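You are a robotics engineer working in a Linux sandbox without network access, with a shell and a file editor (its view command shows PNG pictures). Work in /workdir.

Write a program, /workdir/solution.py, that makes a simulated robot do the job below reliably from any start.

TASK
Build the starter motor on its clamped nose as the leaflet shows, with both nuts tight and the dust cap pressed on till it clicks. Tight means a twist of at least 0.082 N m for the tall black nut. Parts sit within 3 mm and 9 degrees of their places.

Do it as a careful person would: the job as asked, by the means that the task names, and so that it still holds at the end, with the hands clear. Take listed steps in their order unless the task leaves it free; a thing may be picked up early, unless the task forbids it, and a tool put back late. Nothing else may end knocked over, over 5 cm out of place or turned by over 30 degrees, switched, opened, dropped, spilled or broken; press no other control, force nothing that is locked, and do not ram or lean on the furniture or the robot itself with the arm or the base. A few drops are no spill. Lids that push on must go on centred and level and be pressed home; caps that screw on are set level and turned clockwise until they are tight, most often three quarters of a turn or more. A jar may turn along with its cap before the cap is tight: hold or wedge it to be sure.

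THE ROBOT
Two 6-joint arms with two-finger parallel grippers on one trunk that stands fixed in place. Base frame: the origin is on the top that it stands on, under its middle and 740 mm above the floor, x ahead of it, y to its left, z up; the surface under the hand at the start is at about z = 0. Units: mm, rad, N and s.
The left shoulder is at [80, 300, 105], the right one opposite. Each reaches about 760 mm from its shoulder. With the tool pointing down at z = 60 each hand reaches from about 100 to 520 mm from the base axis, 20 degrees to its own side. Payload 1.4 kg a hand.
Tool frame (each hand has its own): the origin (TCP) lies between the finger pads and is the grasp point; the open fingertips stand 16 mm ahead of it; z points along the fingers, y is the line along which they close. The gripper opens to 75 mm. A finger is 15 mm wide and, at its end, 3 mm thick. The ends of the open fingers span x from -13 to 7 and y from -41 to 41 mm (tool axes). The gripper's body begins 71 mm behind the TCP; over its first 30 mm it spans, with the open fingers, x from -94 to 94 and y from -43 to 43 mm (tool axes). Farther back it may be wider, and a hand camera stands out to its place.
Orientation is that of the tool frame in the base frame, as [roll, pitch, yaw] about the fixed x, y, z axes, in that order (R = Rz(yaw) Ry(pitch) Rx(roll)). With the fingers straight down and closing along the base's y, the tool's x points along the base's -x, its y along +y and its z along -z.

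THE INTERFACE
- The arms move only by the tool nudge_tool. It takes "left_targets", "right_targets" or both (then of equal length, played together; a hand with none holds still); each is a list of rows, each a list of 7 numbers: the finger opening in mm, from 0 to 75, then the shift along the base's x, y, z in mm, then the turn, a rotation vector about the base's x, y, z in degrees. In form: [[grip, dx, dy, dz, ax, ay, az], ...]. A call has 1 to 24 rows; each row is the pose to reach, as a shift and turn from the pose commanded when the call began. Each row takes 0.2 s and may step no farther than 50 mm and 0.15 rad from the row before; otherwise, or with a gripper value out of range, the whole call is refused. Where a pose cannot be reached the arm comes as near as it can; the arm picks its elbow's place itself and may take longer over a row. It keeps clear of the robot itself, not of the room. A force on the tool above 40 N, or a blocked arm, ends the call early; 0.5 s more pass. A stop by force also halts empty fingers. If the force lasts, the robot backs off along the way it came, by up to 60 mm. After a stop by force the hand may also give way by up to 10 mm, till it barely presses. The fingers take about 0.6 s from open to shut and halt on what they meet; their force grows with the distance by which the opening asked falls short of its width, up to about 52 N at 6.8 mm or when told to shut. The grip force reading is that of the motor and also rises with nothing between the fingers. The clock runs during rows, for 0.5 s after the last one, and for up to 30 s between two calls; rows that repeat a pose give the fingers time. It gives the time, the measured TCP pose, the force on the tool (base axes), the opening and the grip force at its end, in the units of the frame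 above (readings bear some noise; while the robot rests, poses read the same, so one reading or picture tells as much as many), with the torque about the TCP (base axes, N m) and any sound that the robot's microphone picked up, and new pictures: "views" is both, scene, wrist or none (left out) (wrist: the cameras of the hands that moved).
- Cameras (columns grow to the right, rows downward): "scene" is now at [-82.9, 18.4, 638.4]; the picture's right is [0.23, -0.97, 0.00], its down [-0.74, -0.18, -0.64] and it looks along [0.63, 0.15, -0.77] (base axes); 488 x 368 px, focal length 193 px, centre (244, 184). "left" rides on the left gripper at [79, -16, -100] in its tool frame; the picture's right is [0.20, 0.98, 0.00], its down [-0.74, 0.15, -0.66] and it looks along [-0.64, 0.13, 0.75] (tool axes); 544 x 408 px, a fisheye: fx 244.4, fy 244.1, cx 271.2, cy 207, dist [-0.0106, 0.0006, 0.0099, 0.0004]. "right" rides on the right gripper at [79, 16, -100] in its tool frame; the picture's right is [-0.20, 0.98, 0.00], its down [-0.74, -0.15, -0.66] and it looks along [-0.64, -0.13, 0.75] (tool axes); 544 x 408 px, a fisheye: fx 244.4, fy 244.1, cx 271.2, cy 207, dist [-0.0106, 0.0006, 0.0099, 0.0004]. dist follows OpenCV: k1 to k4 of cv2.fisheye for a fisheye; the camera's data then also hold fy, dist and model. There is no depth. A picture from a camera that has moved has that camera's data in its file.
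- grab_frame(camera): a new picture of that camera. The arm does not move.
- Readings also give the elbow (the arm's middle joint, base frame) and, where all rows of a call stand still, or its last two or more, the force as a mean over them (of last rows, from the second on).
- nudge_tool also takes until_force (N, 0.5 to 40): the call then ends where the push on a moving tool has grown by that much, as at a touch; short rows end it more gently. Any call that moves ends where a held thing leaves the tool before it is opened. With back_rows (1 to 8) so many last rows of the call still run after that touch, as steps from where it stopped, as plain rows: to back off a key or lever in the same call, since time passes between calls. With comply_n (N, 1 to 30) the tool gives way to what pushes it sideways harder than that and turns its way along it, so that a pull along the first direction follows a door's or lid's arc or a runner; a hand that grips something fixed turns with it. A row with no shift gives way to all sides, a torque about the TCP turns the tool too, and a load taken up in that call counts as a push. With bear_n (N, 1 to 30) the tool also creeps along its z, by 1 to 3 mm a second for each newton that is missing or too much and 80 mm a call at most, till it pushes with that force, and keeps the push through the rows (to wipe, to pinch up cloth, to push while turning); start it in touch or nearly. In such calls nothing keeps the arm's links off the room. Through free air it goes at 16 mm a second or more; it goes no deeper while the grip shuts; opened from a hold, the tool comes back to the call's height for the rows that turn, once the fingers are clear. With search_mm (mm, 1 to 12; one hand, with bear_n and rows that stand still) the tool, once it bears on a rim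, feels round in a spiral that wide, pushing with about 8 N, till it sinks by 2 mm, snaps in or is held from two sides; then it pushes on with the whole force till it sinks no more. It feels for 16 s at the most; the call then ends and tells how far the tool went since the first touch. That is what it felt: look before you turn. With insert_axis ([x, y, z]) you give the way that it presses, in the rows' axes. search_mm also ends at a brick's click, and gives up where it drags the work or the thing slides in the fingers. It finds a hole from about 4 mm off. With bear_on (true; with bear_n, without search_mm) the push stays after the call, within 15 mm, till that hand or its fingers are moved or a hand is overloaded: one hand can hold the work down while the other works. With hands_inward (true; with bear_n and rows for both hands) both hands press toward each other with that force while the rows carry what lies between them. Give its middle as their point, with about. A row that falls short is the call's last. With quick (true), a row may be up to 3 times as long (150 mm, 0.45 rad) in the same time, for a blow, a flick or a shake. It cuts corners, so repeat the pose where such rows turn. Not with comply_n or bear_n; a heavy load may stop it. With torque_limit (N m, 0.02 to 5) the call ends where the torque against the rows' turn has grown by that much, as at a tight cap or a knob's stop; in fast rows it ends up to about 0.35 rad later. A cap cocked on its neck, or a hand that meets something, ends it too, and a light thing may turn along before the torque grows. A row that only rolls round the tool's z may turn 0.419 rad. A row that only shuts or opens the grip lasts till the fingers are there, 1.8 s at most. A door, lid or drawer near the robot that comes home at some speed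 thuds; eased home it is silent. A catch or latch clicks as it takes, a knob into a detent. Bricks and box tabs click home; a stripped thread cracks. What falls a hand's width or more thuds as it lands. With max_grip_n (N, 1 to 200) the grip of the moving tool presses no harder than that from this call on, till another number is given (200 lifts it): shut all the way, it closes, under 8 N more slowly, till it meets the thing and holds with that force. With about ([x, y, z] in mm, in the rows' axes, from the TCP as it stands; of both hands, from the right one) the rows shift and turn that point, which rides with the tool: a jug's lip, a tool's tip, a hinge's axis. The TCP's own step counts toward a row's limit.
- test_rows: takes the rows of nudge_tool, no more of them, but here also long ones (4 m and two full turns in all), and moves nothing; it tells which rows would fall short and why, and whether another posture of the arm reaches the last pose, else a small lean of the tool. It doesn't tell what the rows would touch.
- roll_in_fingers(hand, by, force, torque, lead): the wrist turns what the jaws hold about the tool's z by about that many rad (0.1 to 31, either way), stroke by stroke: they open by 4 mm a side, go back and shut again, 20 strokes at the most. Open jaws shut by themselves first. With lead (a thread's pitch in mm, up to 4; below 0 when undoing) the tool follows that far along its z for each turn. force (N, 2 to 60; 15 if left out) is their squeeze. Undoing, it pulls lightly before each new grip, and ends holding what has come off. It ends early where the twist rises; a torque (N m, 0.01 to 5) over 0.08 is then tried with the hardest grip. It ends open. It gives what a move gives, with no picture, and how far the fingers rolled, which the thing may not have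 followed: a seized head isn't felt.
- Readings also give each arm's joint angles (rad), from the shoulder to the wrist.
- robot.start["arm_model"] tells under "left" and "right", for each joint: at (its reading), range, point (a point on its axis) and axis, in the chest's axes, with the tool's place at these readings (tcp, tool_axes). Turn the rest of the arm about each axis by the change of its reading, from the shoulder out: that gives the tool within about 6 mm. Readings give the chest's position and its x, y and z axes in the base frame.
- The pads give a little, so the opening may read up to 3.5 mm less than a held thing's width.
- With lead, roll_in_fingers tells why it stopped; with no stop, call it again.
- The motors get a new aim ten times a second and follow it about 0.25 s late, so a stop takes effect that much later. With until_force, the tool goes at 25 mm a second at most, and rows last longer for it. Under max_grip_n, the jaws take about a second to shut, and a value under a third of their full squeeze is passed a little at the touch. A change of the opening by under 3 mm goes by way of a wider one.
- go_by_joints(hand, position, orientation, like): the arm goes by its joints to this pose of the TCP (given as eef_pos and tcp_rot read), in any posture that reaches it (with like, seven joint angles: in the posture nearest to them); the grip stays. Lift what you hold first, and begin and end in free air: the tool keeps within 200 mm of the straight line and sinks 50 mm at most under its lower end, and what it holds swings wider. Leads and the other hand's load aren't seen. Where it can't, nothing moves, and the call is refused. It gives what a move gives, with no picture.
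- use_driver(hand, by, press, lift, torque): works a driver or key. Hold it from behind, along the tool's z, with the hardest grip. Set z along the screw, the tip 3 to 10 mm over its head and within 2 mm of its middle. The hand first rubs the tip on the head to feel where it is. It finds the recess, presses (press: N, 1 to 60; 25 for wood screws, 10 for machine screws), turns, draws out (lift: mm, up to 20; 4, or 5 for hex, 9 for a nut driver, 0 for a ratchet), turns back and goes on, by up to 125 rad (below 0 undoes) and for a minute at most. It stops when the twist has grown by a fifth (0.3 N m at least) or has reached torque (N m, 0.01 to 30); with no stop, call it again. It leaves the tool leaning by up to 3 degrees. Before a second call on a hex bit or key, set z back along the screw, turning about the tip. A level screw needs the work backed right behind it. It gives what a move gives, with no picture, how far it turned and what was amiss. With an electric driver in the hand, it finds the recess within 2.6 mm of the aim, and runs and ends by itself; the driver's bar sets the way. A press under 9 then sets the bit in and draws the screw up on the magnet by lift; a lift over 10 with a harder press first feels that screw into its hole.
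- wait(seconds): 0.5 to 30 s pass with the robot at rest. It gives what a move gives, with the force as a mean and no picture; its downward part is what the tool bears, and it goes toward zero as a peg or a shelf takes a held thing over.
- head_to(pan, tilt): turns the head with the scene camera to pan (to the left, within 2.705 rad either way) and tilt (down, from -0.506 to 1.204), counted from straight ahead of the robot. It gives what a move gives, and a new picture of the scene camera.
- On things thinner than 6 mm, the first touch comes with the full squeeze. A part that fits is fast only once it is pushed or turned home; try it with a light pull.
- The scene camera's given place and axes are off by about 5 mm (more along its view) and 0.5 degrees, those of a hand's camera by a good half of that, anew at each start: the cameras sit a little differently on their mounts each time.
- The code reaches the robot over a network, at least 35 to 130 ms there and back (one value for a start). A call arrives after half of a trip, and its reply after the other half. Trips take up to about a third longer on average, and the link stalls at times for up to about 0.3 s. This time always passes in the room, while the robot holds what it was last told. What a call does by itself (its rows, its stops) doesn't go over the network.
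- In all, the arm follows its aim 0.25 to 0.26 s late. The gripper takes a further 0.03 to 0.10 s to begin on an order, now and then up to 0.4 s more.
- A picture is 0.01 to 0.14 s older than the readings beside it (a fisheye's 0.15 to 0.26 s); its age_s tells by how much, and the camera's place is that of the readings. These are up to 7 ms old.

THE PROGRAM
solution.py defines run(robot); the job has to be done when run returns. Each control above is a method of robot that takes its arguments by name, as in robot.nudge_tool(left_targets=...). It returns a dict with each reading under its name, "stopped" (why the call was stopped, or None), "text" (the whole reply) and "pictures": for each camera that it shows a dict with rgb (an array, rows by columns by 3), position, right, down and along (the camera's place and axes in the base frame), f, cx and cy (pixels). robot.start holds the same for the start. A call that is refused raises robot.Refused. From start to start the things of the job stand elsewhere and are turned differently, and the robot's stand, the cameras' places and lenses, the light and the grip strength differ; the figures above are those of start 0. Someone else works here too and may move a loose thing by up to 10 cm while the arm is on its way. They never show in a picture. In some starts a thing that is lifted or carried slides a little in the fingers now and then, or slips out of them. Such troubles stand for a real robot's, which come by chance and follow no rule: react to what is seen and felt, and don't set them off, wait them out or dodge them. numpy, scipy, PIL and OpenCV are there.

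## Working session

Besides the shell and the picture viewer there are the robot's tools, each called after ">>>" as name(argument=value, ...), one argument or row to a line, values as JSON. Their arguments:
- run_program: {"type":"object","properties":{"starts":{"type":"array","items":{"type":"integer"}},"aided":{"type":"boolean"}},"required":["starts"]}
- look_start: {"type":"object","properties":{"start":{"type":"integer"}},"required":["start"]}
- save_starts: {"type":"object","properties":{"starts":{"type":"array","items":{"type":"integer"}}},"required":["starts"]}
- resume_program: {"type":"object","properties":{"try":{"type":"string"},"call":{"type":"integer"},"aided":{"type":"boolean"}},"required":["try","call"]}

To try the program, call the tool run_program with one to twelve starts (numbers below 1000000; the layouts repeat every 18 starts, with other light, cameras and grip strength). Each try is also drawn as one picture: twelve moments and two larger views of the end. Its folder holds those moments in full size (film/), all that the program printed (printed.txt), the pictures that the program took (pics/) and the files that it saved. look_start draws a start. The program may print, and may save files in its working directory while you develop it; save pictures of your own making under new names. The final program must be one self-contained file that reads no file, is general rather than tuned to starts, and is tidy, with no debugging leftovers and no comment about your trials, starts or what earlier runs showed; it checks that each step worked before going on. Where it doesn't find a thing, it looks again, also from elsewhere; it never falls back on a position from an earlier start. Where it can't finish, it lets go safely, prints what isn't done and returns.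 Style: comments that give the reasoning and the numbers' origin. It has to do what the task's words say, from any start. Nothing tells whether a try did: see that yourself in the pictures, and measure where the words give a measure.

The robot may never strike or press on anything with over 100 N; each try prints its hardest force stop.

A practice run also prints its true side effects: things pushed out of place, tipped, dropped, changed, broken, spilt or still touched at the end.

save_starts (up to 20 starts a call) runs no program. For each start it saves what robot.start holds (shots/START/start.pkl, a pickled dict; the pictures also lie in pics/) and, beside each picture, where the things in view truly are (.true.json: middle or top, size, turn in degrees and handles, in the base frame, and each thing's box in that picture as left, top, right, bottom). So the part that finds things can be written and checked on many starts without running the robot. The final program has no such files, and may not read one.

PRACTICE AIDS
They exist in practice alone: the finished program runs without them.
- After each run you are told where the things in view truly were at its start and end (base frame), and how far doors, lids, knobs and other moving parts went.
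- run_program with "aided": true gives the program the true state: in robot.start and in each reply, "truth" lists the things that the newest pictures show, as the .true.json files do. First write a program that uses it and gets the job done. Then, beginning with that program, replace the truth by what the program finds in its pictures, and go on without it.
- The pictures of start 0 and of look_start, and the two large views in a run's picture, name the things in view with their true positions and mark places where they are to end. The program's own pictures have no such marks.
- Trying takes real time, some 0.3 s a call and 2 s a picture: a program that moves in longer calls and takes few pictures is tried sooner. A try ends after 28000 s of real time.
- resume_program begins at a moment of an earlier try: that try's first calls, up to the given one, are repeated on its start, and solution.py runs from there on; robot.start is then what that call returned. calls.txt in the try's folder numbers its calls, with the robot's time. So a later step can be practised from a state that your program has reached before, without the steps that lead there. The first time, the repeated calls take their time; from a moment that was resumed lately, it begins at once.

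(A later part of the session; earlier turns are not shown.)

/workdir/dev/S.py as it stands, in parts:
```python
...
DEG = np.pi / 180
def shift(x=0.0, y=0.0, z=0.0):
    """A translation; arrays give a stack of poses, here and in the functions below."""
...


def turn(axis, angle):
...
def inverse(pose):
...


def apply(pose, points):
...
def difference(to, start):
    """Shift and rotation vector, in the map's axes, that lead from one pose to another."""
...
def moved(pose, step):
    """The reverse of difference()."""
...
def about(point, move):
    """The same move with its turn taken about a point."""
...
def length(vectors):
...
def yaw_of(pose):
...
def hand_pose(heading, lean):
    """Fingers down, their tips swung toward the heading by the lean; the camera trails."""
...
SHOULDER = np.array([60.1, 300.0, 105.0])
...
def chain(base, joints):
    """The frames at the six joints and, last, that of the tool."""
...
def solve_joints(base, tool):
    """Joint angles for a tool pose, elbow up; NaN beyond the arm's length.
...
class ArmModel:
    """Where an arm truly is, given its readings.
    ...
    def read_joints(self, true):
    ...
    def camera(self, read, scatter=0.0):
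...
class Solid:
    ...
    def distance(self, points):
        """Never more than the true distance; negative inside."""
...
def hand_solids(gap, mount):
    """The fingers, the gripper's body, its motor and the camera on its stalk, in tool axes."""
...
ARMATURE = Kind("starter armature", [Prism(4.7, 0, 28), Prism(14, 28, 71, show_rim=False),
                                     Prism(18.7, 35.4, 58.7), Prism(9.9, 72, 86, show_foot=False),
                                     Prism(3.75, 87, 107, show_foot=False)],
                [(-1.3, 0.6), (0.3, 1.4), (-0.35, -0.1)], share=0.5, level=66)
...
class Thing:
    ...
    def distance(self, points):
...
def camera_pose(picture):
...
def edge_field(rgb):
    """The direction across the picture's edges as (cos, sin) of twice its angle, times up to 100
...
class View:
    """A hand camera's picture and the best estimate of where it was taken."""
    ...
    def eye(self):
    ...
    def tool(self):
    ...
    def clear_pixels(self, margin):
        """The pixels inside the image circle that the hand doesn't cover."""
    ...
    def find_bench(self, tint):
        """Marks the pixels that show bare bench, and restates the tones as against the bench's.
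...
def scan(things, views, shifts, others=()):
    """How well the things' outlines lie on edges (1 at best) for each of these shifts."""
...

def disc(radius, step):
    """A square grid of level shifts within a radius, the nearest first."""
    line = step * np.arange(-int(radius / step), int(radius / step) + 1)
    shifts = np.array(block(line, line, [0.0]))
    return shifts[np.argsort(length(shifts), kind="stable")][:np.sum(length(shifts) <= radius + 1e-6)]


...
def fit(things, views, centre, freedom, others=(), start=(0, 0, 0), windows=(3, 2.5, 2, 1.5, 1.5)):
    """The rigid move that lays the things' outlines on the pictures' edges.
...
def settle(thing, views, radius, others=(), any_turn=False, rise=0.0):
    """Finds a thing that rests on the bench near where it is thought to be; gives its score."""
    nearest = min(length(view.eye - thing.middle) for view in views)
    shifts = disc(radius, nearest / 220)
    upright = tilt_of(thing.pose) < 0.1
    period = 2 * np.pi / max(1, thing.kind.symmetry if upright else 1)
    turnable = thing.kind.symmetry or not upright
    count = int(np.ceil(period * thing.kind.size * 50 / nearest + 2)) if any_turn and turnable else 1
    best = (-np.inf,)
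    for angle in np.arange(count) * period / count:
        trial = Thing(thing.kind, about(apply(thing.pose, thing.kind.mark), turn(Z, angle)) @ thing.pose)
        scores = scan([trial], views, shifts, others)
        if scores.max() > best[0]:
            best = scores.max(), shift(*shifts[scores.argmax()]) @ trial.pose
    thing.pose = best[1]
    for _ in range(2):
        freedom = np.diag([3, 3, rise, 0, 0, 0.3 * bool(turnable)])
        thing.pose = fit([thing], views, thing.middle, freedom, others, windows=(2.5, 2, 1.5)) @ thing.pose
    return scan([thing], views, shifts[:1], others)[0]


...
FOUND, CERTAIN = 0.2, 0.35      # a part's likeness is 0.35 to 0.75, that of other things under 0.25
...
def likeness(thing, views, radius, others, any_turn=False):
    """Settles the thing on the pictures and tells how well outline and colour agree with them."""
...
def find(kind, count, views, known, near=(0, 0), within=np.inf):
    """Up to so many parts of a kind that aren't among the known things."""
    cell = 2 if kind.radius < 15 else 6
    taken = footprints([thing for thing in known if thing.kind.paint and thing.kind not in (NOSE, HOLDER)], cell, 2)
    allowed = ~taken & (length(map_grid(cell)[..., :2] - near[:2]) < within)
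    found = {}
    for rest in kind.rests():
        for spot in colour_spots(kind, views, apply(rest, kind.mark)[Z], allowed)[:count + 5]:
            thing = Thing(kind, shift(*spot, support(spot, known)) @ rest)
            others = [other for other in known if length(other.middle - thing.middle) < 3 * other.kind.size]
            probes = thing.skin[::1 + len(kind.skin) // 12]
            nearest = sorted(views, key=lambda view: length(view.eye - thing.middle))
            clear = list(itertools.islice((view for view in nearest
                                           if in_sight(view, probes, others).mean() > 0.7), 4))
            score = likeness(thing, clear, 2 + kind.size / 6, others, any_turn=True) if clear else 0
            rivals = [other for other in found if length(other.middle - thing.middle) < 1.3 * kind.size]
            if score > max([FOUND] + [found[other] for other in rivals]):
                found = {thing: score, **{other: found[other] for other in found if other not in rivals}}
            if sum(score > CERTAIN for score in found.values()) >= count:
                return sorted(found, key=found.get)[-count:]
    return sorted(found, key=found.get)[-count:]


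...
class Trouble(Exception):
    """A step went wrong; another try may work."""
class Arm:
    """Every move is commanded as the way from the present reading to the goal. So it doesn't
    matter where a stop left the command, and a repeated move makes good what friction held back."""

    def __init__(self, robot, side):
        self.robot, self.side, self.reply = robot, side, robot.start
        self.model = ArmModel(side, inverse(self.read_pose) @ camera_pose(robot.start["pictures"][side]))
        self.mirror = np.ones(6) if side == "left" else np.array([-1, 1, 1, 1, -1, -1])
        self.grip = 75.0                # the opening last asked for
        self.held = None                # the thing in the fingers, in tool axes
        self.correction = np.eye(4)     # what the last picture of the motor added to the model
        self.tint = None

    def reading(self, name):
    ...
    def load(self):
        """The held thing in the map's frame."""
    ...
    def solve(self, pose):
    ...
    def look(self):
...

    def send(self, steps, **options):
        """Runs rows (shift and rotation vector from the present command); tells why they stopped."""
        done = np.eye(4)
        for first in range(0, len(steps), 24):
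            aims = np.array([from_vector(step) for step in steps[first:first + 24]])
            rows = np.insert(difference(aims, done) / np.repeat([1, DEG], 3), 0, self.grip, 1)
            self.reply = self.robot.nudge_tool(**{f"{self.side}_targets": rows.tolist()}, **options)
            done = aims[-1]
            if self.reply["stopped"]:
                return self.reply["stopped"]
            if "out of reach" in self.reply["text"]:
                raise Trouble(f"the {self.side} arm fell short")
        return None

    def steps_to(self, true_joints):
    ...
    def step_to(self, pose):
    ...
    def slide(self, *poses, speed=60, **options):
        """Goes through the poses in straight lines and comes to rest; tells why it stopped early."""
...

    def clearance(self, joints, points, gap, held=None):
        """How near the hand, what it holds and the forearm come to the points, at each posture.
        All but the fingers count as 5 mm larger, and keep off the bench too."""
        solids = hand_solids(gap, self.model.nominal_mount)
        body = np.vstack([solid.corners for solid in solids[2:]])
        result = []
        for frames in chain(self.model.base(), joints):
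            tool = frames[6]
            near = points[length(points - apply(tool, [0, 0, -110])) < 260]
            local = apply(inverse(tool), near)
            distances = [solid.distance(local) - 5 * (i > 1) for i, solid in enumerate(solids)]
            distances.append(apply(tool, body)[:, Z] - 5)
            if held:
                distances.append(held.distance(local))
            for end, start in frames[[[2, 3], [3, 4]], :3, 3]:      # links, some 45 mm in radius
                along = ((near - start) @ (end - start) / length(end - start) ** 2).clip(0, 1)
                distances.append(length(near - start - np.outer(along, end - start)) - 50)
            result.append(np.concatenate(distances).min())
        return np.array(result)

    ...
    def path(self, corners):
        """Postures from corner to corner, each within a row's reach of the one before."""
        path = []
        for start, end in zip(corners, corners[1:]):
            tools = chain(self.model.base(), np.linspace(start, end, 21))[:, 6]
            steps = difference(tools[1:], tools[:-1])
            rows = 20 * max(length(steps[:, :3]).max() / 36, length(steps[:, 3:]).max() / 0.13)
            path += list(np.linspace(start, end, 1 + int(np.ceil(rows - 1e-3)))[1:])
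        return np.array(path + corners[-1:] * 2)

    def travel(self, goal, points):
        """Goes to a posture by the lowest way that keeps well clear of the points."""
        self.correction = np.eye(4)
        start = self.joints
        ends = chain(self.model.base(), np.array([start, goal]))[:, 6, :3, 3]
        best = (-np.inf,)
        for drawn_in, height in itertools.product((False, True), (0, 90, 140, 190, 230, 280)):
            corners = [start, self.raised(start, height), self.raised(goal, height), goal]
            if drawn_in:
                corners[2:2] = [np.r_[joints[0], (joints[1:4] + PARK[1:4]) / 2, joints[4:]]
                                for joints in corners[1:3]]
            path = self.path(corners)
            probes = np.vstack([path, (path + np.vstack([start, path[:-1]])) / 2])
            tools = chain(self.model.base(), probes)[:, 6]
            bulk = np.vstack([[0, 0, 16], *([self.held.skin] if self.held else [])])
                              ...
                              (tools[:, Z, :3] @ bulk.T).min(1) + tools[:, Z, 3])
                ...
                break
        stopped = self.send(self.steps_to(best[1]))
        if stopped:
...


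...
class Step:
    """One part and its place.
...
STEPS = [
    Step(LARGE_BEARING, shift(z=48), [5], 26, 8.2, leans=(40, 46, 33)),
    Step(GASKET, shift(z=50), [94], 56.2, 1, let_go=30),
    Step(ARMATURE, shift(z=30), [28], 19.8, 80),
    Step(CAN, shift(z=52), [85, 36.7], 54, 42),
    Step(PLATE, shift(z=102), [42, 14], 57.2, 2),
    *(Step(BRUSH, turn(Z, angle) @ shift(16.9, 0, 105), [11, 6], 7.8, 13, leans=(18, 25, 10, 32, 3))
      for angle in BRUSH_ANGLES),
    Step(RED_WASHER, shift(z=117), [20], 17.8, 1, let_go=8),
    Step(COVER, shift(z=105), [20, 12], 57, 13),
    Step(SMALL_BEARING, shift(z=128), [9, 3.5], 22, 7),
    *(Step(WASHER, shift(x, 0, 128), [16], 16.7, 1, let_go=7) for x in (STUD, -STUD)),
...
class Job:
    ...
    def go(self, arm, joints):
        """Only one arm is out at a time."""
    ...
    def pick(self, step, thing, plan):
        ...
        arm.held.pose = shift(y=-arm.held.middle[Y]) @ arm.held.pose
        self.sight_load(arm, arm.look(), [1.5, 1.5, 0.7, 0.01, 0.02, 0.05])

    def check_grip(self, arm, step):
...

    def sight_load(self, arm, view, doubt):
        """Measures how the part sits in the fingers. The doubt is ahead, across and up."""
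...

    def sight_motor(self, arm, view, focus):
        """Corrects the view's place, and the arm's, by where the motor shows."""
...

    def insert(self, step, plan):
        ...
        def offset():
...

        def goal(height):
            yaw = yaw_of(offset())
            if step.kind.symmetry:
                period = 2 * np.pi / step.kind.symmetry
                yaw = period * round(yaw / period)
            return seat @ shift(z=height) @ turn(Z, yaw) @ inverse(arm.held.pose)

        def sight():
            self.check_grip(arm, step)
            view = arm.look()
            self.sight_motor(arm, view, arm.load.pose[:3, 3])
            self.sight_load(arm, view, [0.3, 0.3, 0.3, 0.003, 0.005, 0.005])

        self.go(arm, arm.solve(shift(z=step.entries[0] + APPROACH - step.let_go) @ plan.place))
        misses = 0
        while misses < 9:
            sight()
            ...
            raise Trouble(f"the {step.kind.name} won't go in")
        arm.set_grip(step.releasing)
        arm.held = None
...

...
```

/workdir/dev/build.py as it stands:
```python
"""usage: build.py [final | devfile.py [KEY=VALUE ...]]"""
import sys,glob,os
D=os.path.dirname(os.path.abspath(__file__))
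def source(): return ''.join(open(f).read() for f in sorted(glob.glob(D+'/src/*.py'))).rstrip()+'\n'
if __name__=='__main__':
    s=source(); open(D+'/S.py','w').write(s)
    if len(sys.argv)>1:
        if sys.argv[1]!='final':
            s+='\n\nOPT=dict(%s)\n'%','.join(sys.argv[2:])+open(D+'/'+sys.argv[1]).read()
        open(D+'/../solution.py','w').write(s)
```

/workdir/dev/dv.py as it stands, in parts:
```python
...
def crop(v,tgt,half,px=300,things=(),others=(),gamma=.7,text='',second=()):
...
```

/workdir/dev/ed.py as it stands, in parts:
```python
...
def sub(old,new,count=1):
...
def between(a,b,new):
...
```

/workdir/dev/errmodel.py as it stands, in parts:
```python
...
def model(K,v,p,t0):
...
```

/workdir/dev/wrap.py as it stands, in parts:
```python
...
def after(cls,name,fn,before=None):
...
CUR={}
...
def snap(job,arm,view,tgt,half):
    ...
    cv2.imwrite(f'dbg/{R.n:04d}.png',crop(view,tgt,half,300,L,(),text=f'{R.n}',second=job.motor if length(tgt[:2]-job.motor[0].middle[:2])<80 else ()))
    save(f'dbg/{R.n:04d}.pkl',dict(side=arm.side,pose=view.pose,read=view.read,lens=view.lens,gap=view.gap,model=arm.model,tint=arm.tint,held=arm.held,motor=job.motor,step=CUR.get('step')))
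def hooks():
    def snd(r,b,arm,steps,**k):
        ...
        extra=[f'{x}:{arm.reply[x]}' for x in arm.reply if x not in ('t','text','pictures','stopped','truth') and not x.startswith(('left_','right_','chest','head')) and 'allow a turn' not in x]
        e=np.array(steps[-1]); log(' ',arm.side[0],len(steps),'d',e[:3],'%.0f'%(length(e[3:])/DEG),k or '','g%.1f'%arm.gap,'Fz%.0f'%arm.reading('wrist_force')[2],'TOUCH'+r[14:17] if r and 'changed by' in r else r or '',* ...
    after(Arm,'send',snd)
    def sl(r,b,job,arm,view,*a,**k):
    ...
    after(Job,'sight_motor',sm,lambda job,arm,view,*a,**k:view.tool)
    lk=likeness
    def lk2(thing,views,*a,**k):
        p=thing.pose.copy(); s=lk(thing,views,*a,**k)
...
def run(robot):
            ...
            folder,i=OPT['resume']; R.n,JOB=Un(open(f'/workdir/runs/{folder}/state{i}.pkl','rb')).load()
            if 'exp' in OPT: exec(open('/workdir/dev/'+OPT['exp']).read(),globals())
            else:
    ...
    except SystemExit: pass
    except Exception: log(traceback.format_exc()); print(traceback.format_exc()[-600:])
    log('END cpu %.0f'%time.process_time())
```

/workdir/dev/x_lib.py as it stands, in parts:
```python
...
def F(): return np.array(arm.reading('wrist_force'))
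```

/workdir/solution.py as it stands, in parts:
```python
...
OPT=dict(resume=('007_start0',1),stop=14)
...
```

View /workdir/tmp/a.png

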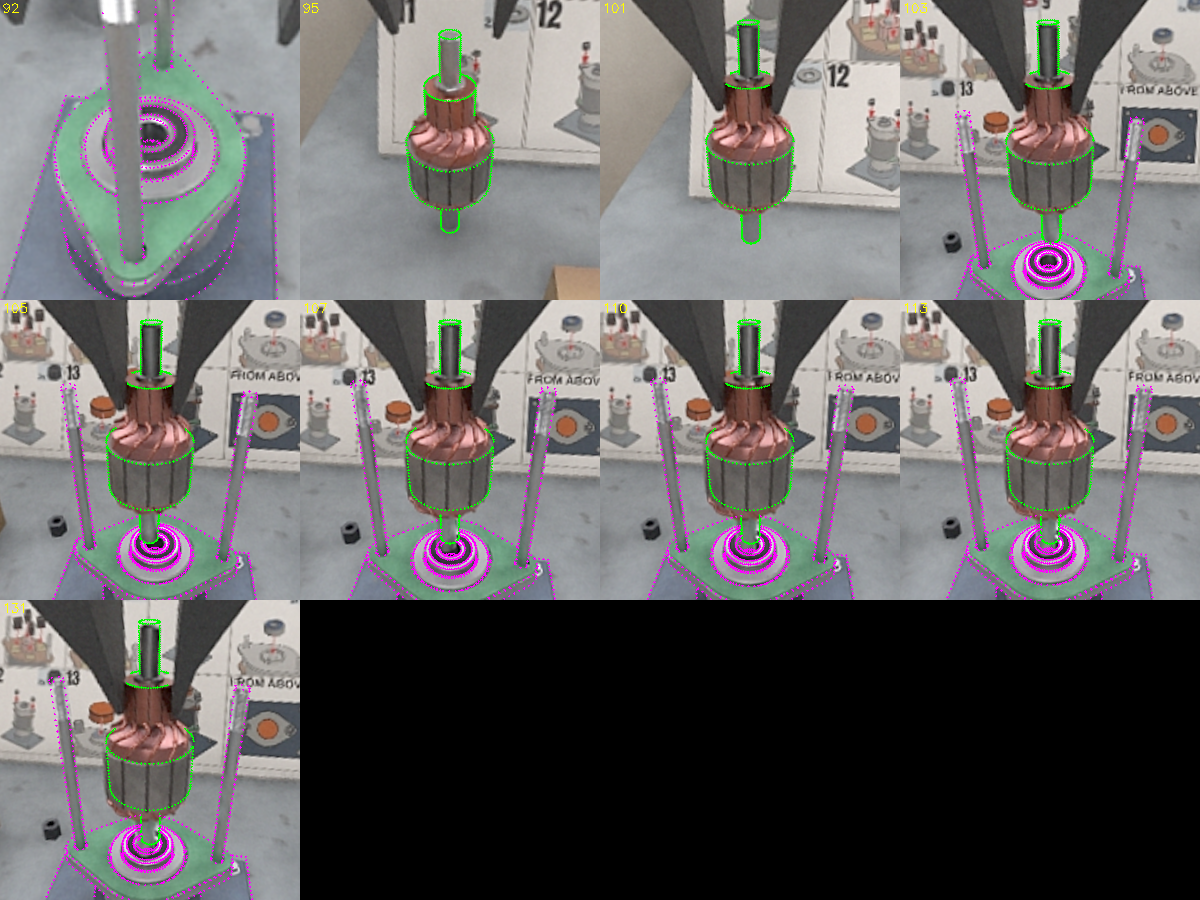

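```bash
cd /workdir/dev; cat > x.py <<'E'
exec(open('/workdir/dev/x_lib.py').read())
rng=np.random.default_rng(1); D=[]
def rj(): return np.delete(arm.reading('joint angles'),2)
for arm in JOB.arms[::-1]:
    sg=1 if arm.side=='left' else -1
    P=shift(330,30+sg*60,170)@hand_pose(-sg*.75,25*DEG)
    JOB.go(arm,arm.solve(P))
    for mode,(dz,speed,n) in enumerate(((3,60,7),(8,60,6),(8,15,6),(3,7,6))):
      for rep in range(2):
        arm.slide(shift(z=30)@P)
        for k in range(n):
            G=shift(z=30-dz*(k+1))@P; a=arm.read_pose; st=arm.step_to(G); arm.slide(G,speed=speed)
            D.append((arm.side,mode,k,a,st,arm.read_pose,difference(arm.pose,G)[:3]@turn(Z,-sg*.75)[:3,:3],F(),arm.reply.get(arm.side+'_mean force'),arm.reading('wrist_torque')))
pickle.dump(D,open('D.pkl','wb'))
E
python build.py wrap.py "resume=('007_start0',1)" "exp='x.py'"
```

```text
(no output)
```

>>> resume_program(
  try="007_start0",
  call=73,
)

```text
start 0: the program ran to its end; ended at 300 s after 119 calls; force stops 0; side effects: none; picture: runs/010_start0/film.png
truly, at the start (base frame, mm): large black bearing middle [139.0, 47.0, 5.0], turned 107.0 degrees; green starter gasket middle [299.0, 285.0, 12.0], turned -53.0 degrees; starter armature middle [449.0, 260.0, 54.0], turned -116.0 degrees; black magnet can middle [179.0, 196.0, 25.0], turned -141.0 degrees; brown brush plate middle [285.0, 155.0, 5.0], turned -111.0 degrees; carbon brush middle [530.0, -155.0, 8.0], turned -92.0 degrees; carbon brush middle [506.0, -309.0, 8.0], turned -94.0 degrees; alloy end cover middle [383.0, -115.0, 14.0], turned 37.0 degrees; small blue bearing middle [459.0, -254.0, 5.0], turned 140.0 degrees; steel stud washer middle [258.0, -92.0, 15.0], turned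 -62.0 degrees; steel stud washer middle [278.0, -131.0, 15.0], turned -62.0 degrees; tall black nut middle [404.0, 111.0, 6.0], turned -113.0 degrees; tall black nut middle [594.0, -311.0, 6.0], turned -128.0 degrees; orange dust cap middle [303.0, -259.0, 7.0], turned -56.0 degrees; armature holder middle [378.0, 185.0, 16.0], turned -90.0 degrees; gasket rest middle [299.0, 285.0, 6.0], turned -53.0 degrees
truly, at the end (base frame, mm): large black bearing middle [348.0, 30.0, 53.0], turned 32.0 degrees; green starter gasket middle [299.0, 285.0, 12.0], turned -53.0 degrees; starter armature middle [449.0, 260.0, 54.0], turned -116.0 degrees; black magnet can middle [179.0, 196.0, 25.0], turned -141.0 degrees; brown brush plate middle [285.0, 155.0, 5.0], turned -111.0 degrees; carbon brush middle [530.0, -155.0, 8.0], turned -92.0 degrees; carbon brush middle [506.0, -309.0, 8.0], turned -94.0 degrees; carbon brush middle [512.0, -218.0, 8.0], turned 7.0 degrees; alloy end cover middle [383.0, -115.0, 14.0], turned 37.0 degrees; small blue bearing middle [459.0, -254.0, 5.0], turned 140.0 degrees; tall black nut middle [404.0, 111.0, 6.0], turned -113.0 degrees; tall black nut middle [594.0, -311.0, 6.0], turned -128.0 degrees; orange dust cap middle [303.0, -259.0, 7.0], turned -56.0 degrees; armature holder middle [378.0, 185.0, 16.0], turned -90.0 degrees; pegged washer holder middle [258.0, -92.0, 9.0], turned -62.0 degrees; gasket rest middle [299.0, 285.0, 6.0], turned -53.0 degrees
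```

```bash
cd /workdir/dev; cat > t2.py <<'E'
from dv import *
np.set_printoptions(precision=1,floatmode='fixed')
D=pickle.load(open('../runs/010_start0/D.pkl','rb'))
for side in('right','left'):
  B=shift(*SHOULDER*(1,1 if side=='left' else -1,1))
  for m in range(4):
    d=[x for x in D if x[0]==side and x[1]==m]; e=np.array([x[6] for x in d]); k=np.array([x[2] for x in d])
    print(side,m,'first',e[k==0].mean(0),'rest',e[k>0].mean(0),e[k>0].std(0))
    if side=='left' and m<3:
      for x in d[:6]:
        q0=solve_joints(B,x[3]); print('     cmd',(solve_joints(B,moved(x[3],x[4]))-q0)*1000,'got',(solve_joints(B,x[5])-q0)*1000,x[6])
E
python t2.py
```

```text
right 0 first [-0.3  0.3 -0.0] rest [-0.1 -0.0  0.0] [0.7 0.4 0.9]
right 1 first [-1.1 -0.4  0.4] rest [ 0.1  0.2 -0.0] [0.6 0.6 0.7]
right 2 first [-1.0 -0.0  0.4] rest [ 0.0 -0.1 -0.1] [0.6 0.3 1.1]
right 3 first [-0.3  0.6 -0.1] rest [-0.2 -0.1  0.0] [0.5 0.7 0.8]
left 0 first [0.0 0.4 0.4] rest [-0.3 -0.1 -0.0] [0.9 0.5 0.8]
     cmd [ 1.6 -3.2 16.3 -3.6 -1.3  5.3] got [ 4.1 -1.5 15.6 -1.7  2.2 10.7] [-0.2  0.5 -0.4]
     cmd [ -2.6  -4.7  16.2 -14.4  -3.6  -5.4] got [ -5.1  -7.2  18.8 -10.0  -4.9  -1.9] [-1.6 -0.6 -0.3]
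     cmd [  2.4  -0.4  12.8 -16.8   1.3  -3.6] got [  2.9   2.8   6.9 -14.8  -0.4  -2.1] [0.8 0.6 0.6]
     cmd [ -0.5  -6.0  20.9 -14.3   1.7  -1.5] got [ -1.3  -6.0  21.1 -13.1   0.3  -1.2] [-0.3 -0.1 -0.1]
     cmd [  0.8  -2.5  14.7 -13.6   1.3  -0.4] got [  2.2  -0.6  10.7 -12.1   1.0   2.0] [0.5 0.7 0.5]
     cmd [ -1.5  -4.4  18.7 -13.8   0.3  -2.5] got [ -2.6  -5.5  18.8 -13.3   0.0  -2.4] [-0.2 -0.3  0.3]
left 1 first [-1.1  0.3  0.1] rest [ 0.0  0.1 -0.3] [0.4 0.4 0.4]
     cmd [ -0.1  -3.2  36.5 -20.9  -1.1  -0.8] got [  2.1  -1.2  31.9 -11.6  -0.2  -1.1] [-1.2  0.5  0.2]
     cmd [ -2.3  -9.1  44.7 -42.2  -1.0   0.3] got [ -3.0  -7.7  43.8 -43.2  -1.8  -1.1] [ 0.5 -0.1 -0.1]
     cmd [  0.5  -7.3  39.5 -31.6   0.8   1.3] got [ -0.7 -10.0  45.3 -33.3   0.3   1.3] [-0.9 -0.4 -0.8]
     cmd [  1.1  -2.3  31.5 -30.7   0.4  -0.1] got [  1.5  -0.7  30.8 -30.2  -0.2  -0.5] [ 0.1  0.2 -0.3]
     cmd [ -0.5  -5.5  36.8 -32.7   0.6   0.3] got [  0.0  -3.8  36.4 -32.6   0.0   0.0] [ 0.1  0.3 -0.4]
     cmd [ -0.6  -4.6  35.3 -32.1   0.5   0.2] got [ -2.2  -4.3  34.4 -30.1  -0.1  -0.2] [-0.2 -0.5  0.1]
left 2 first [-1.8 -0.6  0.3] rest [ 0.1  0.0 -0.0] [0.6 0.3 1.0]
     cmd [ -0.9  -8.5  42.1 -28.3  -2.4  -5.5] got [ -1.5  -9.5  37.4 -16.1  -1.6 -11.2] [-2.1 -0.8  1.0]
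     cmd [  0.5  -6.0  44.6 -45.2  -0.8   5.7] got [  1.0  -7.5  46.4 -46.0  -1.2  -2.0] [-0.3 -0.1 -0.0]
     cmd [ -0.6  -4.5  36.8 -31.8   0.4   7.6] got [ -1.4  -2.7  38.0 -31.1   0.6   9.9] [-0.2 -0.2 -1.0]
     cmd [  0.7  -6.7  36.2 -33.0  -0.3  -2.4] got [  0.0   0.0  23.6 -25.6   0.5   0.9] [ 1.2 -0.1  1.3]
     cmd [  0.6 -10.6  48.6 -39.6  -0.9  -3.4] got [  1.8 -15.1  58.8 -48.7  -0.0  -1.3] [-0.3  0.4 -1.2]
     cmd [ -1.3   1.6  24.7 -22.8  -0.9  -2.2] got [ -1.5   2.4  17.7 -17.0  -0.1   0.5] [ 0.2 -0.1  1.6]
left 3 first [-0.7 -0.1 -0.4] rest [-0.2  0.0  0.0] [0.5 0.6 0.6]
```

```bash
cd /workdir/dev; python - <<'E'
from ed import *
between('''    """Every move is commanded as''','''        self.grip = 75.0''','''    """One arm: its readings turned into the map's frame, its moves and its camera."""

    def __init__(self, robot, side):
        self.robot, self.side, self.reply = robot, side, robot.start
        self.model = ArmModel(side, inverse(self.read_pose) @ camera_pose(robot.start["pictures"][side]))
        self.mirror = np.ones(6) if side == "left" else np.array([-1, 1, 1, 1, -1, -1])
        self.aim = self.read_pose       # what it would read at rest if nothing were in its way
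''')
between("    def send(","    def clearance(",'''    def send(self, aims, **options):
        """Runs a row to each of the poses, which are given as read; tells why they were stopped."""
        for first in range(0, len(aims), 24):
            some = np.array(aims[first:first + 24])
            rows = np.insert(difference(some, self.aim) / np.repeat([1, DEG], 3), 0, self.grip, 1)
            self.reply = self.robot.nudge_tool(**{f"{self.side}_targets": rows.tolist()}, **options)
            short = "out of reach" in self.reply["text"]
            self.aim = self.read_pose if self.reply["stopped"] or short or "bear_n" in options else some[-1]
            if short:
                raise Trouble(f"the {self.side} arm fell short")
            if self.reply["stopped"]:
                return self.reply["stopped"]
        return None

    def as_read(self, joints):
        if np.isnan(joints).any():
            raise Trouble(f"a place is beyond the {self.side} arm")
        return chain(self.model.nominal_base, self.model.read_joints(joints))[6]

    def line(self, poses, speed, turn_rate=0.4):
        """Rows that lead straight from pose to pose, at so many mm and rad a second."""
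        aims = [self.aim]
        for pose in poses:
            way = difference(self.as_read(self.solve(inverse(self.correction) @ pose)), aims[-1])
            count = 1 + int(max(length(way[:3]) / speed, length(way[3:]) / turn_rate) / 0.2)
            aims += [moved(aims[-1], way * (i + 1) / count) for i in range(count)]
        return aims[1:]

    def slide(self, pose):
        """A move through free air. Friction leaves the hand about a millimetre off; under half of
        that comes again the next time, and is allowed for."""
        aims = self.line([pose], 60)
        stopped = self.send(aims + aims[-1:] * 2)
        if stopped:
            raise Trouble(f"the {self.side} arm was stopped: {stopped}")
        self.aim = moved(self.aim, 0.45 * difference(self.read_pose, self.aim))

    def reach(self, pose):
        for _ in range(5):
            self.slide(pose)
            if (abs(difference(pose, self.pose)[:3]) < (1.2, 1.2, 0.8)).all():
                break

    def push(self, pose, **options):
        """A slow move that may meet something. The arm gives way at 2.3 N a millimetre."""
        aims = self.line([pose], 25)
        return self.send(aims + aims[-1:] * 2, **options)

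    def set_grip(self, opening, **options):
        self.grip = float(np.clip(opening, 0, 75))
        self.send([self.aim] * 2, **options)

''')
sub("self.send(self.steps_to(best[1]))","self.send([self.as_read(joints) for joints in best[1]])")
sub('''def disc(radius, step):''','''def best_pose(kind, poses, views, shifts, others, toll=0.0):
    """Of these poses under these shifts, the one that scores best; each mm of shift costs the toll."""
    scores = np.array([scan([Thing(kind, pose)], views, shifts, others) for pose in poses])
    i, j = np.unravel_index((scores - toll * length(shifts)).argmax(), scores.shape)
    return shift(*shifts[j]) @ poses[i]


def score(things, views, others):
    return scan(things, views, np.zeros((1, 3)), others)[0]


def disc(radius, step):''')
between("    best = (-np.inf,)\n    for angle in np.arange(count)","    for _ in range(2):",'''    turns = about(apply(thing.pose, thing.kind.mark), turn(Z, np.arange(count) * period / count))
    thing.pose = best_pose(thing.kind, turns @ thing.pose, views, shifts, others)
''')
sub("return scan([thing], views, shifts[:1], others)[0]","return score([thing], views, others)")
sub('''            score = likeness(thing, clear, 2 + kind.size / 6, others, any_turn=True) if clear else 0''','''            merit = likeness(thing, clear, 2 + kind.size / 6, others, any_turn=True) if clear else 0''')
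sub("if score > max([FOUND]","if merit > max([FOUND]"); sub("{thing: score, **","{thing: merit, **"); sub("sum(score > CERTAIN for score in","sum(merit > CERTAIN for merit in")
sub("""        self.sight_load(arm, arm.look(), [1.5, 1.5, 0.7, 0.01, 0.02, 0.05])
""","""        arm.held_score = None
        self.sight_load(arm, arm.look())
""")
between("    def sight_load(","    def sight_motor(",'''    def sight_load(self, arm, view):
        """Measures how the part sits in the fingers.

        One picture tells little of its distance. At first that follows from the height at which
        it was taken. Later it keeps its place unless its outline clearly fits better elsewhere:
        it may slide between the pads or swing about them."""
        kind, pose, pads = arm.held.kind, view.tool @ arm.held.pose, apply(view.tool, [0, 0, 13])
        axes = turn(Z, yaw_of(view.tool))

        def refined(start, doubt):      # the doubt is ahead, across and up, then about those
            load = Thing(kind, start)
            freedom = np.kron(np.eye(2), axes[:3, :3]) * doubt * (1, 1, 1, 1, 1, bool(kind.symmetry))
            load.pose = fit([load], [view], pads, freedom, self.motor) @ start
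            return score([load], [view], self.motor), load.pose

        if arm.held_score is None:
            start = best_pose(kind, [pose], [view], disc(4, 0.4), self.motor, toll=0.005)
            best = refined(start, (1.5, 1.5, 0.5, 0.01, 0.02, 0.05))
        else:
            best = refined(pose, (0.1, 0.2, 0.1, 0.003, 0.01, 0.005))
        if best[0] < 0.85 * (arm.held_score or CERTAIN):
            swings = turn(Y, np.linspace(-0.3, 0.3, 1 + 2 * int(kind.size / 2)))
            start = best_pose(kind, about(pads, axes @ swings @ axes.T) @ pose, [view],
                              apply(axes @ turn(X, np.pi / 2), disc(6, 0.5)), self.motor, toll=0.01)
            other = refined(start, (0.7, 0.5, 0.7, 0.01, 0.05, 0.02))
            if other[0] > best[0] + 0.04:
                best = other
        arm.held_score, arm.held.pose = best[0], inverse(view.tool) @ best[1]

''')
sub("self.sight_load(arm, view, [0.3, 0.3, 0.3, 0.003, 0.005, 0.005])","self.sight_load(arm, view)")
between("        misses = 0\n","        arm.set_grip(step.releasing)",'''        sight()
        for _ in range(12):
            rim = max((entry for entry in step.entries if offset()[Z, 3] > entry - 1.4), default=None)
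            if rim is None:
                if offset()[Z, 3] > step.let_go + 8:
                    arm.push(goal(step.let_go or 3), until_force=9)
                arm.push(goal(step.let_go or -3))
            else:
                if offset()[Z, 3] < rim + 2:
                    arm.slide(goal(rim + 7))
                if offset()[Z, 3] > rim + 5:
                    arm.slide(goal(rim + 3.5))
                    sight()
                arm.push(goal(rim - 3.5))
            sight()
            if offset()[Z, 3] < step.let_go + (2 if step.let_go else 1.2):
                break
        else:
            raise Trouble(f"the {step.kind.name} won't go in")
''')
sub("e=np.array(steps[-1]); log","e=difference(steps[-1],b); log")
sub("after(Arm,'send',snd)","after(Arm,'send',snd,lambda arm,*a,**k:arm.aim)")
sub("            if 'exp' in OPT:","            for a in JOB.arms: a.aim=getattr(a,'aim',a.read_pose)\n            if 'exp' in OPT:")
E
python build.py wrap.py "resume=('009_start0',2)" stop=14; tail -n +90 ../runs/009_start0/calls.txt | head -4 | cut -c1-150; sed -i "s/print(traceback.format_exc()\[-600:\])/print(traceback.format_exc()[-150:])/; s/log(traceback.format_exc()); print/log(traceback.format_exc(-2)); print/" wrap.py; python build.py wrap.py "resume=('009_start0',2)" stop=14
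```

```text
90 148.1 s nudge_tool
91 149.6 s nudge_tool
92 149.6 s grab_frame
93 156.0 s nudge_tool
```

>>> resume_program(
  try="009_start0",
  call=92,
)

```text
start 0: the program ran to its end; ended at 199 s after 46 calls; force stops 0; side effects: sm armature is still touched; picture: runs/011_start0/film.png
truly, at the start (base frame, mm): large black bearing middle [139.0, 47.0, 5.0], turned 107.0 degrees; green starter gasket middle [299.0, 285.0, 12.0], turned -53.0 degrees; starter armature middle [449.0, 260.0, 54.0], turned -116.0 degrees; black magnet can middle [179.0, 196.0, 25.0], turned -141.0 degrees; brown brush plate middle [285.0, 155.0, 5.0], turned -111.0 degrees; carbon brush middle [530.0, -155.0, 8.0], turned -92.0 degrees; carbon brush middle [506.0, -309.0, 8.0], turned -94.0 degrees; alloy end cover middle [383.0, -115.0, 14.0], turned 37.0 degrees; small blue bearing middle [459.0, -254.0, 5.0], turned 140.0 degrees; steel stud washer middle [258.0, -92.0, 15.0], turned -62.0 degrees; steel stud washer middle [278.0, -131.0, 15.0], turned -62.0 degrees; tall black nut middle [404.0, 111.0, 6.0], turned -113.0 degrees; tall black nut middle [594.0, -311.0, 6.0], turned -128.0 degrees; orange dust cap middle [303.0, -259.0, 7.0], turned -56.0 degrees; armature holder middle [378.0, 185.0, 16.0], turned -90.0 degrees; gasket rest middle [299.0, 285.0, 6.0], turned -53.0 degrees
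truly, at the end (base frame, mm): large black bearing middle [348.0, 30.0, 53.0], turned 31.0 degrees; green starter gasket middle [348.0, 29.0, 51.0], turned -89.0 degrees; starter armature middle [350.0, 30.0, 86.0], turned -115.0 degrees; black magnet can middle [179.0, 196.0, 25.0], turned -141.0 degrees; brown brush plate middle [285.0, 155.0, 5.0], turned -111.0 degrees; carbon brush middle [530.0, -155.0, 8.0], turned -92.0 degrees; carbon brush middle [506.0, -309.0, 8.0], turned -94.0 degrees; carbon brush middle [512.0, -218.0, 8.0], turned 7.0 degrees; alloy end cover middle [383.0, -115.0, 14.0], turned 37.0 degrees; small blue bearing middle [459.0, -254.0, 5.0], turned 140.0 degrees; tall black nut middle [404.0, 111.0, 6.0], turned -113.0 degrees; tall black nut middle [594.0, -311.0, 6.0], turned -128.0 degrees; orange dust cap middle [303.0, -259.0, 7.0], turned -56.0 degrees; pegged washer holder middle [258.0, -92.0, 9.0], turned -62.0 degrees; armature holder middle [378.0, 185.0, 16.0], turned -90.0 degrees; starter leaflet middle [595.0, 100.0, 133.0], turned -89.0 degrees
 File "solution.py", line 1353, in insert
    raise Trouble(f"the {step.kind.name} won't go in")
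<run_path>.Trouble: the starter armature won't go in
```

```bash
cd /workdir/dev; python l.py 011
```

```text
[92 0] STEP 2 starter armature cpu 1
95 like starter armature [459.6 261.2 53.5] [-.5 .8 .0] 0 score .40
102 load [2.0 -.5 -.0] [-.5 -1.4 .0] s51
104 motor 1.7 s51 load [.4 -.1 .0] [-.0 -.3 -.0] s41 off [.1 -.9 43.2] tilt [-1.2 .2]
106 motor .5 s50 load s37 off [-.1 3.4 33.1] tilt [.1 -.6]
108 motor 1.7 s49 load [-1.4 .3 .0] [.2 1.0 .0] s36 off [1.4 3.1 29.3] tilt [.6 -.7]
111 motor 1.1 s47 load [-.7 .1 .0] [.0 .5 .0] s37 off [-2.0 2.8 29.9] tilt [1.0 -.7]
113 motor 1.1 s48 load [-1.2 .4 .0] [.3 .9 .0] s34 off [1.6 1.9 29.1] tilt [.3 -.3]
116 motor .9 s47 load [-1.3 .1 .0] [.1 .9 .0] s35 off [-2.3 1.0 30.8] tilt [.9 -.2]
118 motor 1.1 s46 load [-8.1 .0 -.1] [-.0 6.0 -.0] s38 off [-4.0 .3 28.5] tilt [5.4 -.2]
121 motor 1.1 s48 load [-.4 .0 .0] [.0 .3 -.0] s37 off [-1.1 -.0 23.4] tilt [.4 -.0]
122 l 7 d [.9 -.5 -21.0] 0 {'until_force': 9} g19.2 Fz-1
124 motor 1.4 s44 load [-.3 .0 .0] [.0 .3 .0] s41 off [1.8 -.5 2.9] tilt [-.5 -.0]
126 motor .5 s43 load [-.4 .1 .0] [.0 .3 -.0] s38 off [3.4 -.5 3.1] tilt [-.8 -.1]
128 motor .4 s44 load [-.4 .1 .0] [.0 .3 -.0] s39 off [3.0 -.4 3.1] tilt [-.5 -.1]
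130 motor .4 s44 load [-.7 .0 .0] [.0 .6 .0] s36 off [3.7 -.2 3.1] tilt [-.4 -.3]
132 motor .4 s43 load [-.5 -.0 .0] [-.0 .4 .0] s34 off [4.9 -.2 3.0] tilt [-1.0 -.2]
134 motor .2 s43 load [-.6 -.0 .0] [-.0 .4 .0] s35 off [4.3 -.2 3.0] tilt [-.6 -.2]
136 motor .4 s43 load [-.6 .1 .0] [.0 .4 .0] s32 off [4.7 .0 3.1] tilt [-.9 -.5]
138 motor .6 s43 load [-.6 .0 .0] [.0 .4 .0] s35 off [4.5 -.1 3.2] tilt [-1.0 -.1]
138 Traceback (most recent call last):
 File "solution.py", line 1365, in do
 self.insert(step, plan)
 ~~~~~~~~~~~^^^^^^^^^^^^
 File "solution.py", line 1353, in insert
 raise Trouble(f"the {step.kind.name} won't go in")
<run_path>.Trouble: the starter armature won't go in

138 END cpu 6
```

```bash
cd /workdir/dev; cat >> dv.py <<'E'
import glob
class Un(pickle.Unpickler):
    def persistent_load(s,i): return None if i=='robot' else BY[i[1:]] if i[0]=='K' else STEPS[int(i[1:])] if i[0]=='S' else getattr(S,i[1:])
def dbg(run,n):
    d=glob.glob(f'/workdir/runs/{run}*')[0]; o=Un(open(f'{d}/dbg/{n:04d}.pkl','rb')).load(); v=View.__new__(View)
    for k in('pose','read','lens','gap','model'): setattr(v,k,o[k])
    v.rgb=cv2.imread(glob.glob(f'{d}/pics/*{n:03d}_{o["side"]}.png')[0])[...,::-1].copy(); v.hand=hand_solids(v.gap,v.model.nominal_mount)[:4]; v.clear=v.clear_pixels(6).astype(np.uint8); v.edges=edge_field(v.rgb); v.find_bench(o['tint'])
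    return v,(Thing(o['held'].kind,v.tool@o['held'].pose) if o['held'] else None),o['motor']
E
ls ../runs/011_start0/pics | head -5 | tr '\n' ' '; cat > t2.py <<'E'
from dv import *
ims=[]
for n in(102,106,138):
    v,L,m=dbg('011',n); ims+=[crop(v,L.middle+(0,0,5),52,600,t,m)[:,170:430] for t in([[L]] if n!=102 else [[],[L]])]
cv2.imwrite('../tmp/a.png',np.hstack(ims))
E
rm ../tmp/a.png; python t2.py
```

```text
114_left.json 114_left.png 117_left.json 117_left.png 125_left.json Traceback (most recent call last):
  File "/workdir/dev/t2.py", line 4, in <module>
    v,L,m=dbg('011',n); ims+=[crop(v,L.middle+(0,0,5),52,600,t,m)[:,170:430] for t in([[L]] if n!=102 else [[],[L]])]
          ~~~^^^^^^^^^
  File "/workdir/dev/dv.py", line 29, in dbg
    v.rgb=cv2.imread(glob.glob(f'{d}/pics/*{n:03d}_{o["side"]}.png')[0])[...,::-1].copy(); v.hand=hand_solids(v.gap,v.model.nominal_mount)[:4]; v.clear=v.clear_pixels(6).astype(np.uint8); v.edges=edge_field(v.rgb); v.find_bench(o['tint'])
                     ~~~~~~~~~~~~~~~~~~~~~~~~~~~~~~~~~~~~~~~~~~~~~~~^^^
IndexError: list index out of range
```

View /workdir/tmp/a.png

```text
The path /workdir/tmp/a.png does not exist. Please provide a valid path.
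```

```bash
cd /workdir/dev; tail -2 ../runs/011_start0/calls.txt; ls ../runs/011_start0/pics/*.png | xargs -n1 basename | tr '\n' ' '; ls ../runs/011_start0/dbg/*.png | xargs -n1 basename | tr '\n' ' '; python - <<'E'
s=open('dv.py').read()
s=s.replace("""v.rgb=cv2.imread(glob.glob(f'{d}/pics/*{n:03d}_{o["side"]}.png')[0])[...,::-1].copy()""","""v.rgb=o['rgb'] if 'rgb' in o else cv2.imread(sorted(glob.glob(f'{d}/pics/*t.png'))[sorted(glob.glob(d+'/dbg/*.png')).index(f'{d}/dbg/{n:04d}.png')])[...,::-1].copy()""")
open('dv.py','w').write(s)
from ed import *
sub("dict(side=arm.side,","dict(rgb=view.rgb,side=arm.side,")
E
python t2.py; df -h /workdir | tail -1
```

```text
137 198.6 s nudge_tool
138 198.7 s grab_frame
114_left.png 117_left.png 125_left.png 128_left.png 130_left.png 132_left.png 135_left.png 137_left.png 141_left.png 143_left.png 146_left.png 150_left.png 152_left.png 154_left.png 156_left.png 158_left.png 160_left.png 162_left.png 165_left.png 0095.png 0102.png 0104.png 0106.png 0108.png 0111.png 0113.png 0116.png 0118.png 0121.png 0124.png 0126.png 0128.png 0130.png 0132.png 0134.png 0136.png 0138.png /dev/vda        252G  3.8G   78G   5% /
```

View /workdir/tmp/a.png

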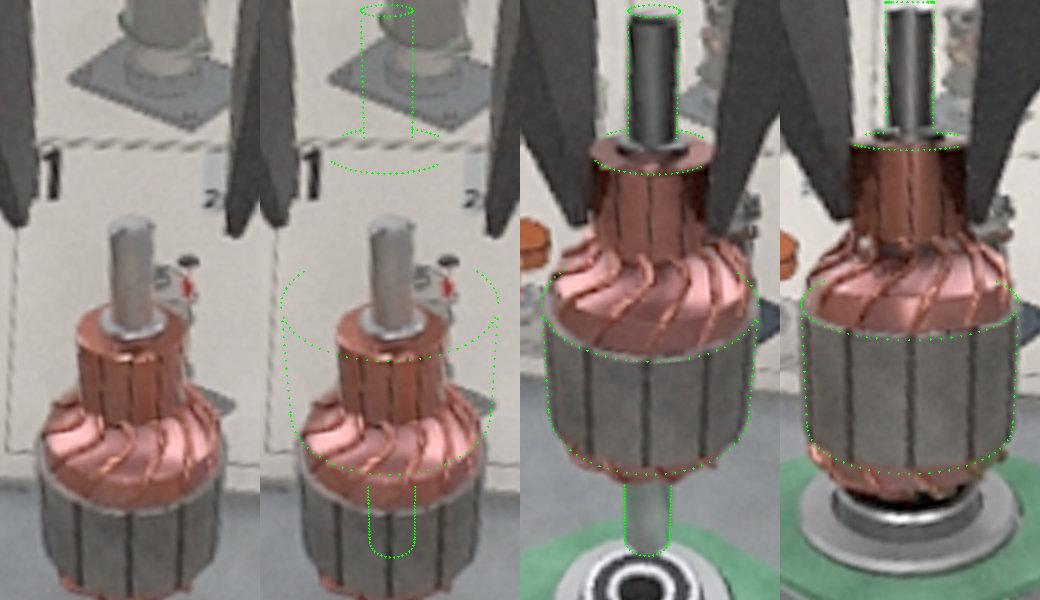

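```bash
cd /workdir/dev; python - <<'E'
from ed import *
between("    def slide(self, pose):","    def reach(",'''    def glide(self, aims, share):
        """A move through free air. Friction and the load leave the hand a millimetre or two off;
        the share of that which would come again the next time is allowed for."""
        stopped = self.send(aims + aims[-1:] * 2)
        if stopped:
            raise Trouble(f"the {self.side} arm was stopped: {stopped}")
        self.aim = moved(self.aim, share * difference(self.read_pose, self.aim))

    def slide(self, pose):
        self.glide(self.line([pose], 60), 0.5)

''')
sub("return np.array(path + corners[-1:] * 2)","return np.array(path or corners[-1:])")
sub('''        stopped = self.send([self.as_read(joints) for joints in best[1]])
        if stopped:
            raise Trouble(f"the {self.side} arm was stopped on its way: {stopped}")
''','''        self.glide([self.as_read(joints) for joints in best[1]], 0.7)
''')
between("        def goal(height):","        def sight():",'''        def goal(height):
            yaw = yaw_of(offset())
            if step.kind.symmetry:
                period = 2 * np.pi / step.kind.symmetry
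                yaw = period * round(yaw / period)
            return seat @ shift(z=height) @ turn(Z, yaw) @ inverse(arm.held.pose)

        def onward(height):
            grip = np.array([0, 0, step.hold])
            return shift(*apply(seat, grip + (0, 0, height)) - apply(arm.load.pose, grip)) @ arm.pose

''')
sub("arm.push(goal(step.let_go or 3)","arm.push(onward(step.let_go or 3)"); sub("arm.push(goal(step.let_go or -3))","arm.push(onward(step.let_go or -3))")
sub('''                if offset()[Z, 3] > rim + 5:
                    arm.slide(goal(rim + 3.5))
                    sight()
''','''                for _ in range(4):
                    if offset()[Z, 3] > rim + 5.5 or length(offset()[:2, 3]) > 0.8:
                        arm.slide(goal(rim + 3.5))
                        sight()
''')
sub("Step(ARMATURE, shift(z=30), [28]","Step(ARMATURE, shift(z=33), [25]")
sub("    lk=likeness\n","""    def sg(r,b,arm,o,**k):
        if OPT.get('cal') and arm.held and o>b:
            h=arm.held; arm.held=None; JOB.motor.append(Thing(h.kind,JOB.motor[0].pose@CUR['step'].seat)); JOB.sight_motor(arm,arm.look(),JOB.motor[-1].middle); JOB.motor.pop(); arm.held=h
    after(Arm,'set_grip',sg,lambda arm,*a,**k:arm.grip)
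    lk=likeness
""")
sub("[85, 36.7]","[88, 39.7]"); sub("[42, 14]","[42, 17]"); sub("[11, 6]","[14, 6]"); sub("shift(z=117), [20]","shift(z=120), [20]"); sub("[20, 12]","[20, 15]"); sub("[9, 3.5], 22","[12, 3.5], 22")
E
python build.py wrap.py "resume=('009_start0',2)" stop=14 cal=1
```

```text
(no output)
```

>>> resume_program(
  try="009_start0",
  call=92,
)

```text
start 0: the program ran to its end; ended at 230 s after 67 calls; force stops 0; side effects: none; picture: runs/012_start0/film.png
truly, at the start (base frame, mm): large black bearing middle [139.0, 47.0, 5.0], turned 107.0 degrees; green starter gasket middle [299.0, 285.0, 12.0], turned -53.0 degrees; starter armature middle [449.0, 260.0, 54.0], turned -116.0 degrees; black magnet can middle [179.0, 196.0, 25.0], turned -141.0 degrees; brown brush plate middle [285.0, 155.0, 5.0], turned -111.0 degrees; carbon brush middle [530.0, -155.0, 8.0], turned -92.0 degrees; carbon brush middle [506.0, -309.0, 8.0], turned -94.0 degrees; alloy end cover middle [383.0, -115.0, 14.0], turned 37.0 degrees; small blue bearing middle [459.0, -254.0, 5.0], turned 140.0 degrees; steel stud washer middle [258.0, -92.0, 15.0], turned -62.0 degrees; steel stud washer middle [278.0, -131.0, 15.0], turned -62.0 degrees; tall black nut middle [404.0, 111.0, 6.0], turned -113.0 degrees; tall black nut middle [594.0, -311.0, 6.0], turned -128.0 degrees; orange dust cap middle [303.0, -259.0, 7.0], turned -56.0 degrees; armature holder middle [378.0, 185.0, 16.0], turned -90.0 degrees; gasket rest middle [299.0, 285.0, 6.0], turned -53.0 degrees
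truly, at the end (base frame, mm): large black bearing middle [348.0, 30.0, 53.0], turned 32.0 degrees; green starter gasket middle [348.0, 30.0, 51.0], turned -89.0 degrees; starter armature middle [348.0, 30.0, 86.0], turned -116.0 degrees; black magnet can middle [349.0, 30.0, 77.0], turned -156.0 degrees; brown brush plate middle [285.0, 155.0, 5.0], turned -111.0 degrees; carbon brush middle [530.0, -155.0, 8.0], turned -92.0 degrees; carbon brush middle [506.0, -309.0, 8.0], turned -94.0 degrees; carbon brush middle [201.0, 100.0, 8.0], turned -52.0 degrees; carbon brush middle [512.0, -218.0, 8.0], turned 7.0 degrees; alloy end cover middle [383.0, -115.0, 14.0], turned 37.0 degrees; small blue bearing middle [459.0, -254.0, 5.0], turned 140.0 degrees; steel stud washer middle [278.0, -131.0, 15.0], turned -62.0 degrees; tall black nut middle [404.0, 111.0, 6.0], turned -113.0 degrees; tall black nut middle [594.0, -311.0, 6.0], turned -128.0 degrees; armature holder middle [378.0, 185.0, 16.0], turned -90.0 degrees; gasket rest middle [299.0, 285.0, 6.0], turned -53.0 degrees
n.py", line 1258, in pick
    raise Trouble(f"the {thing.kind.name} isn't where it was")
<run_path>.Trouble: the brown brush plate isn't where it was
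```

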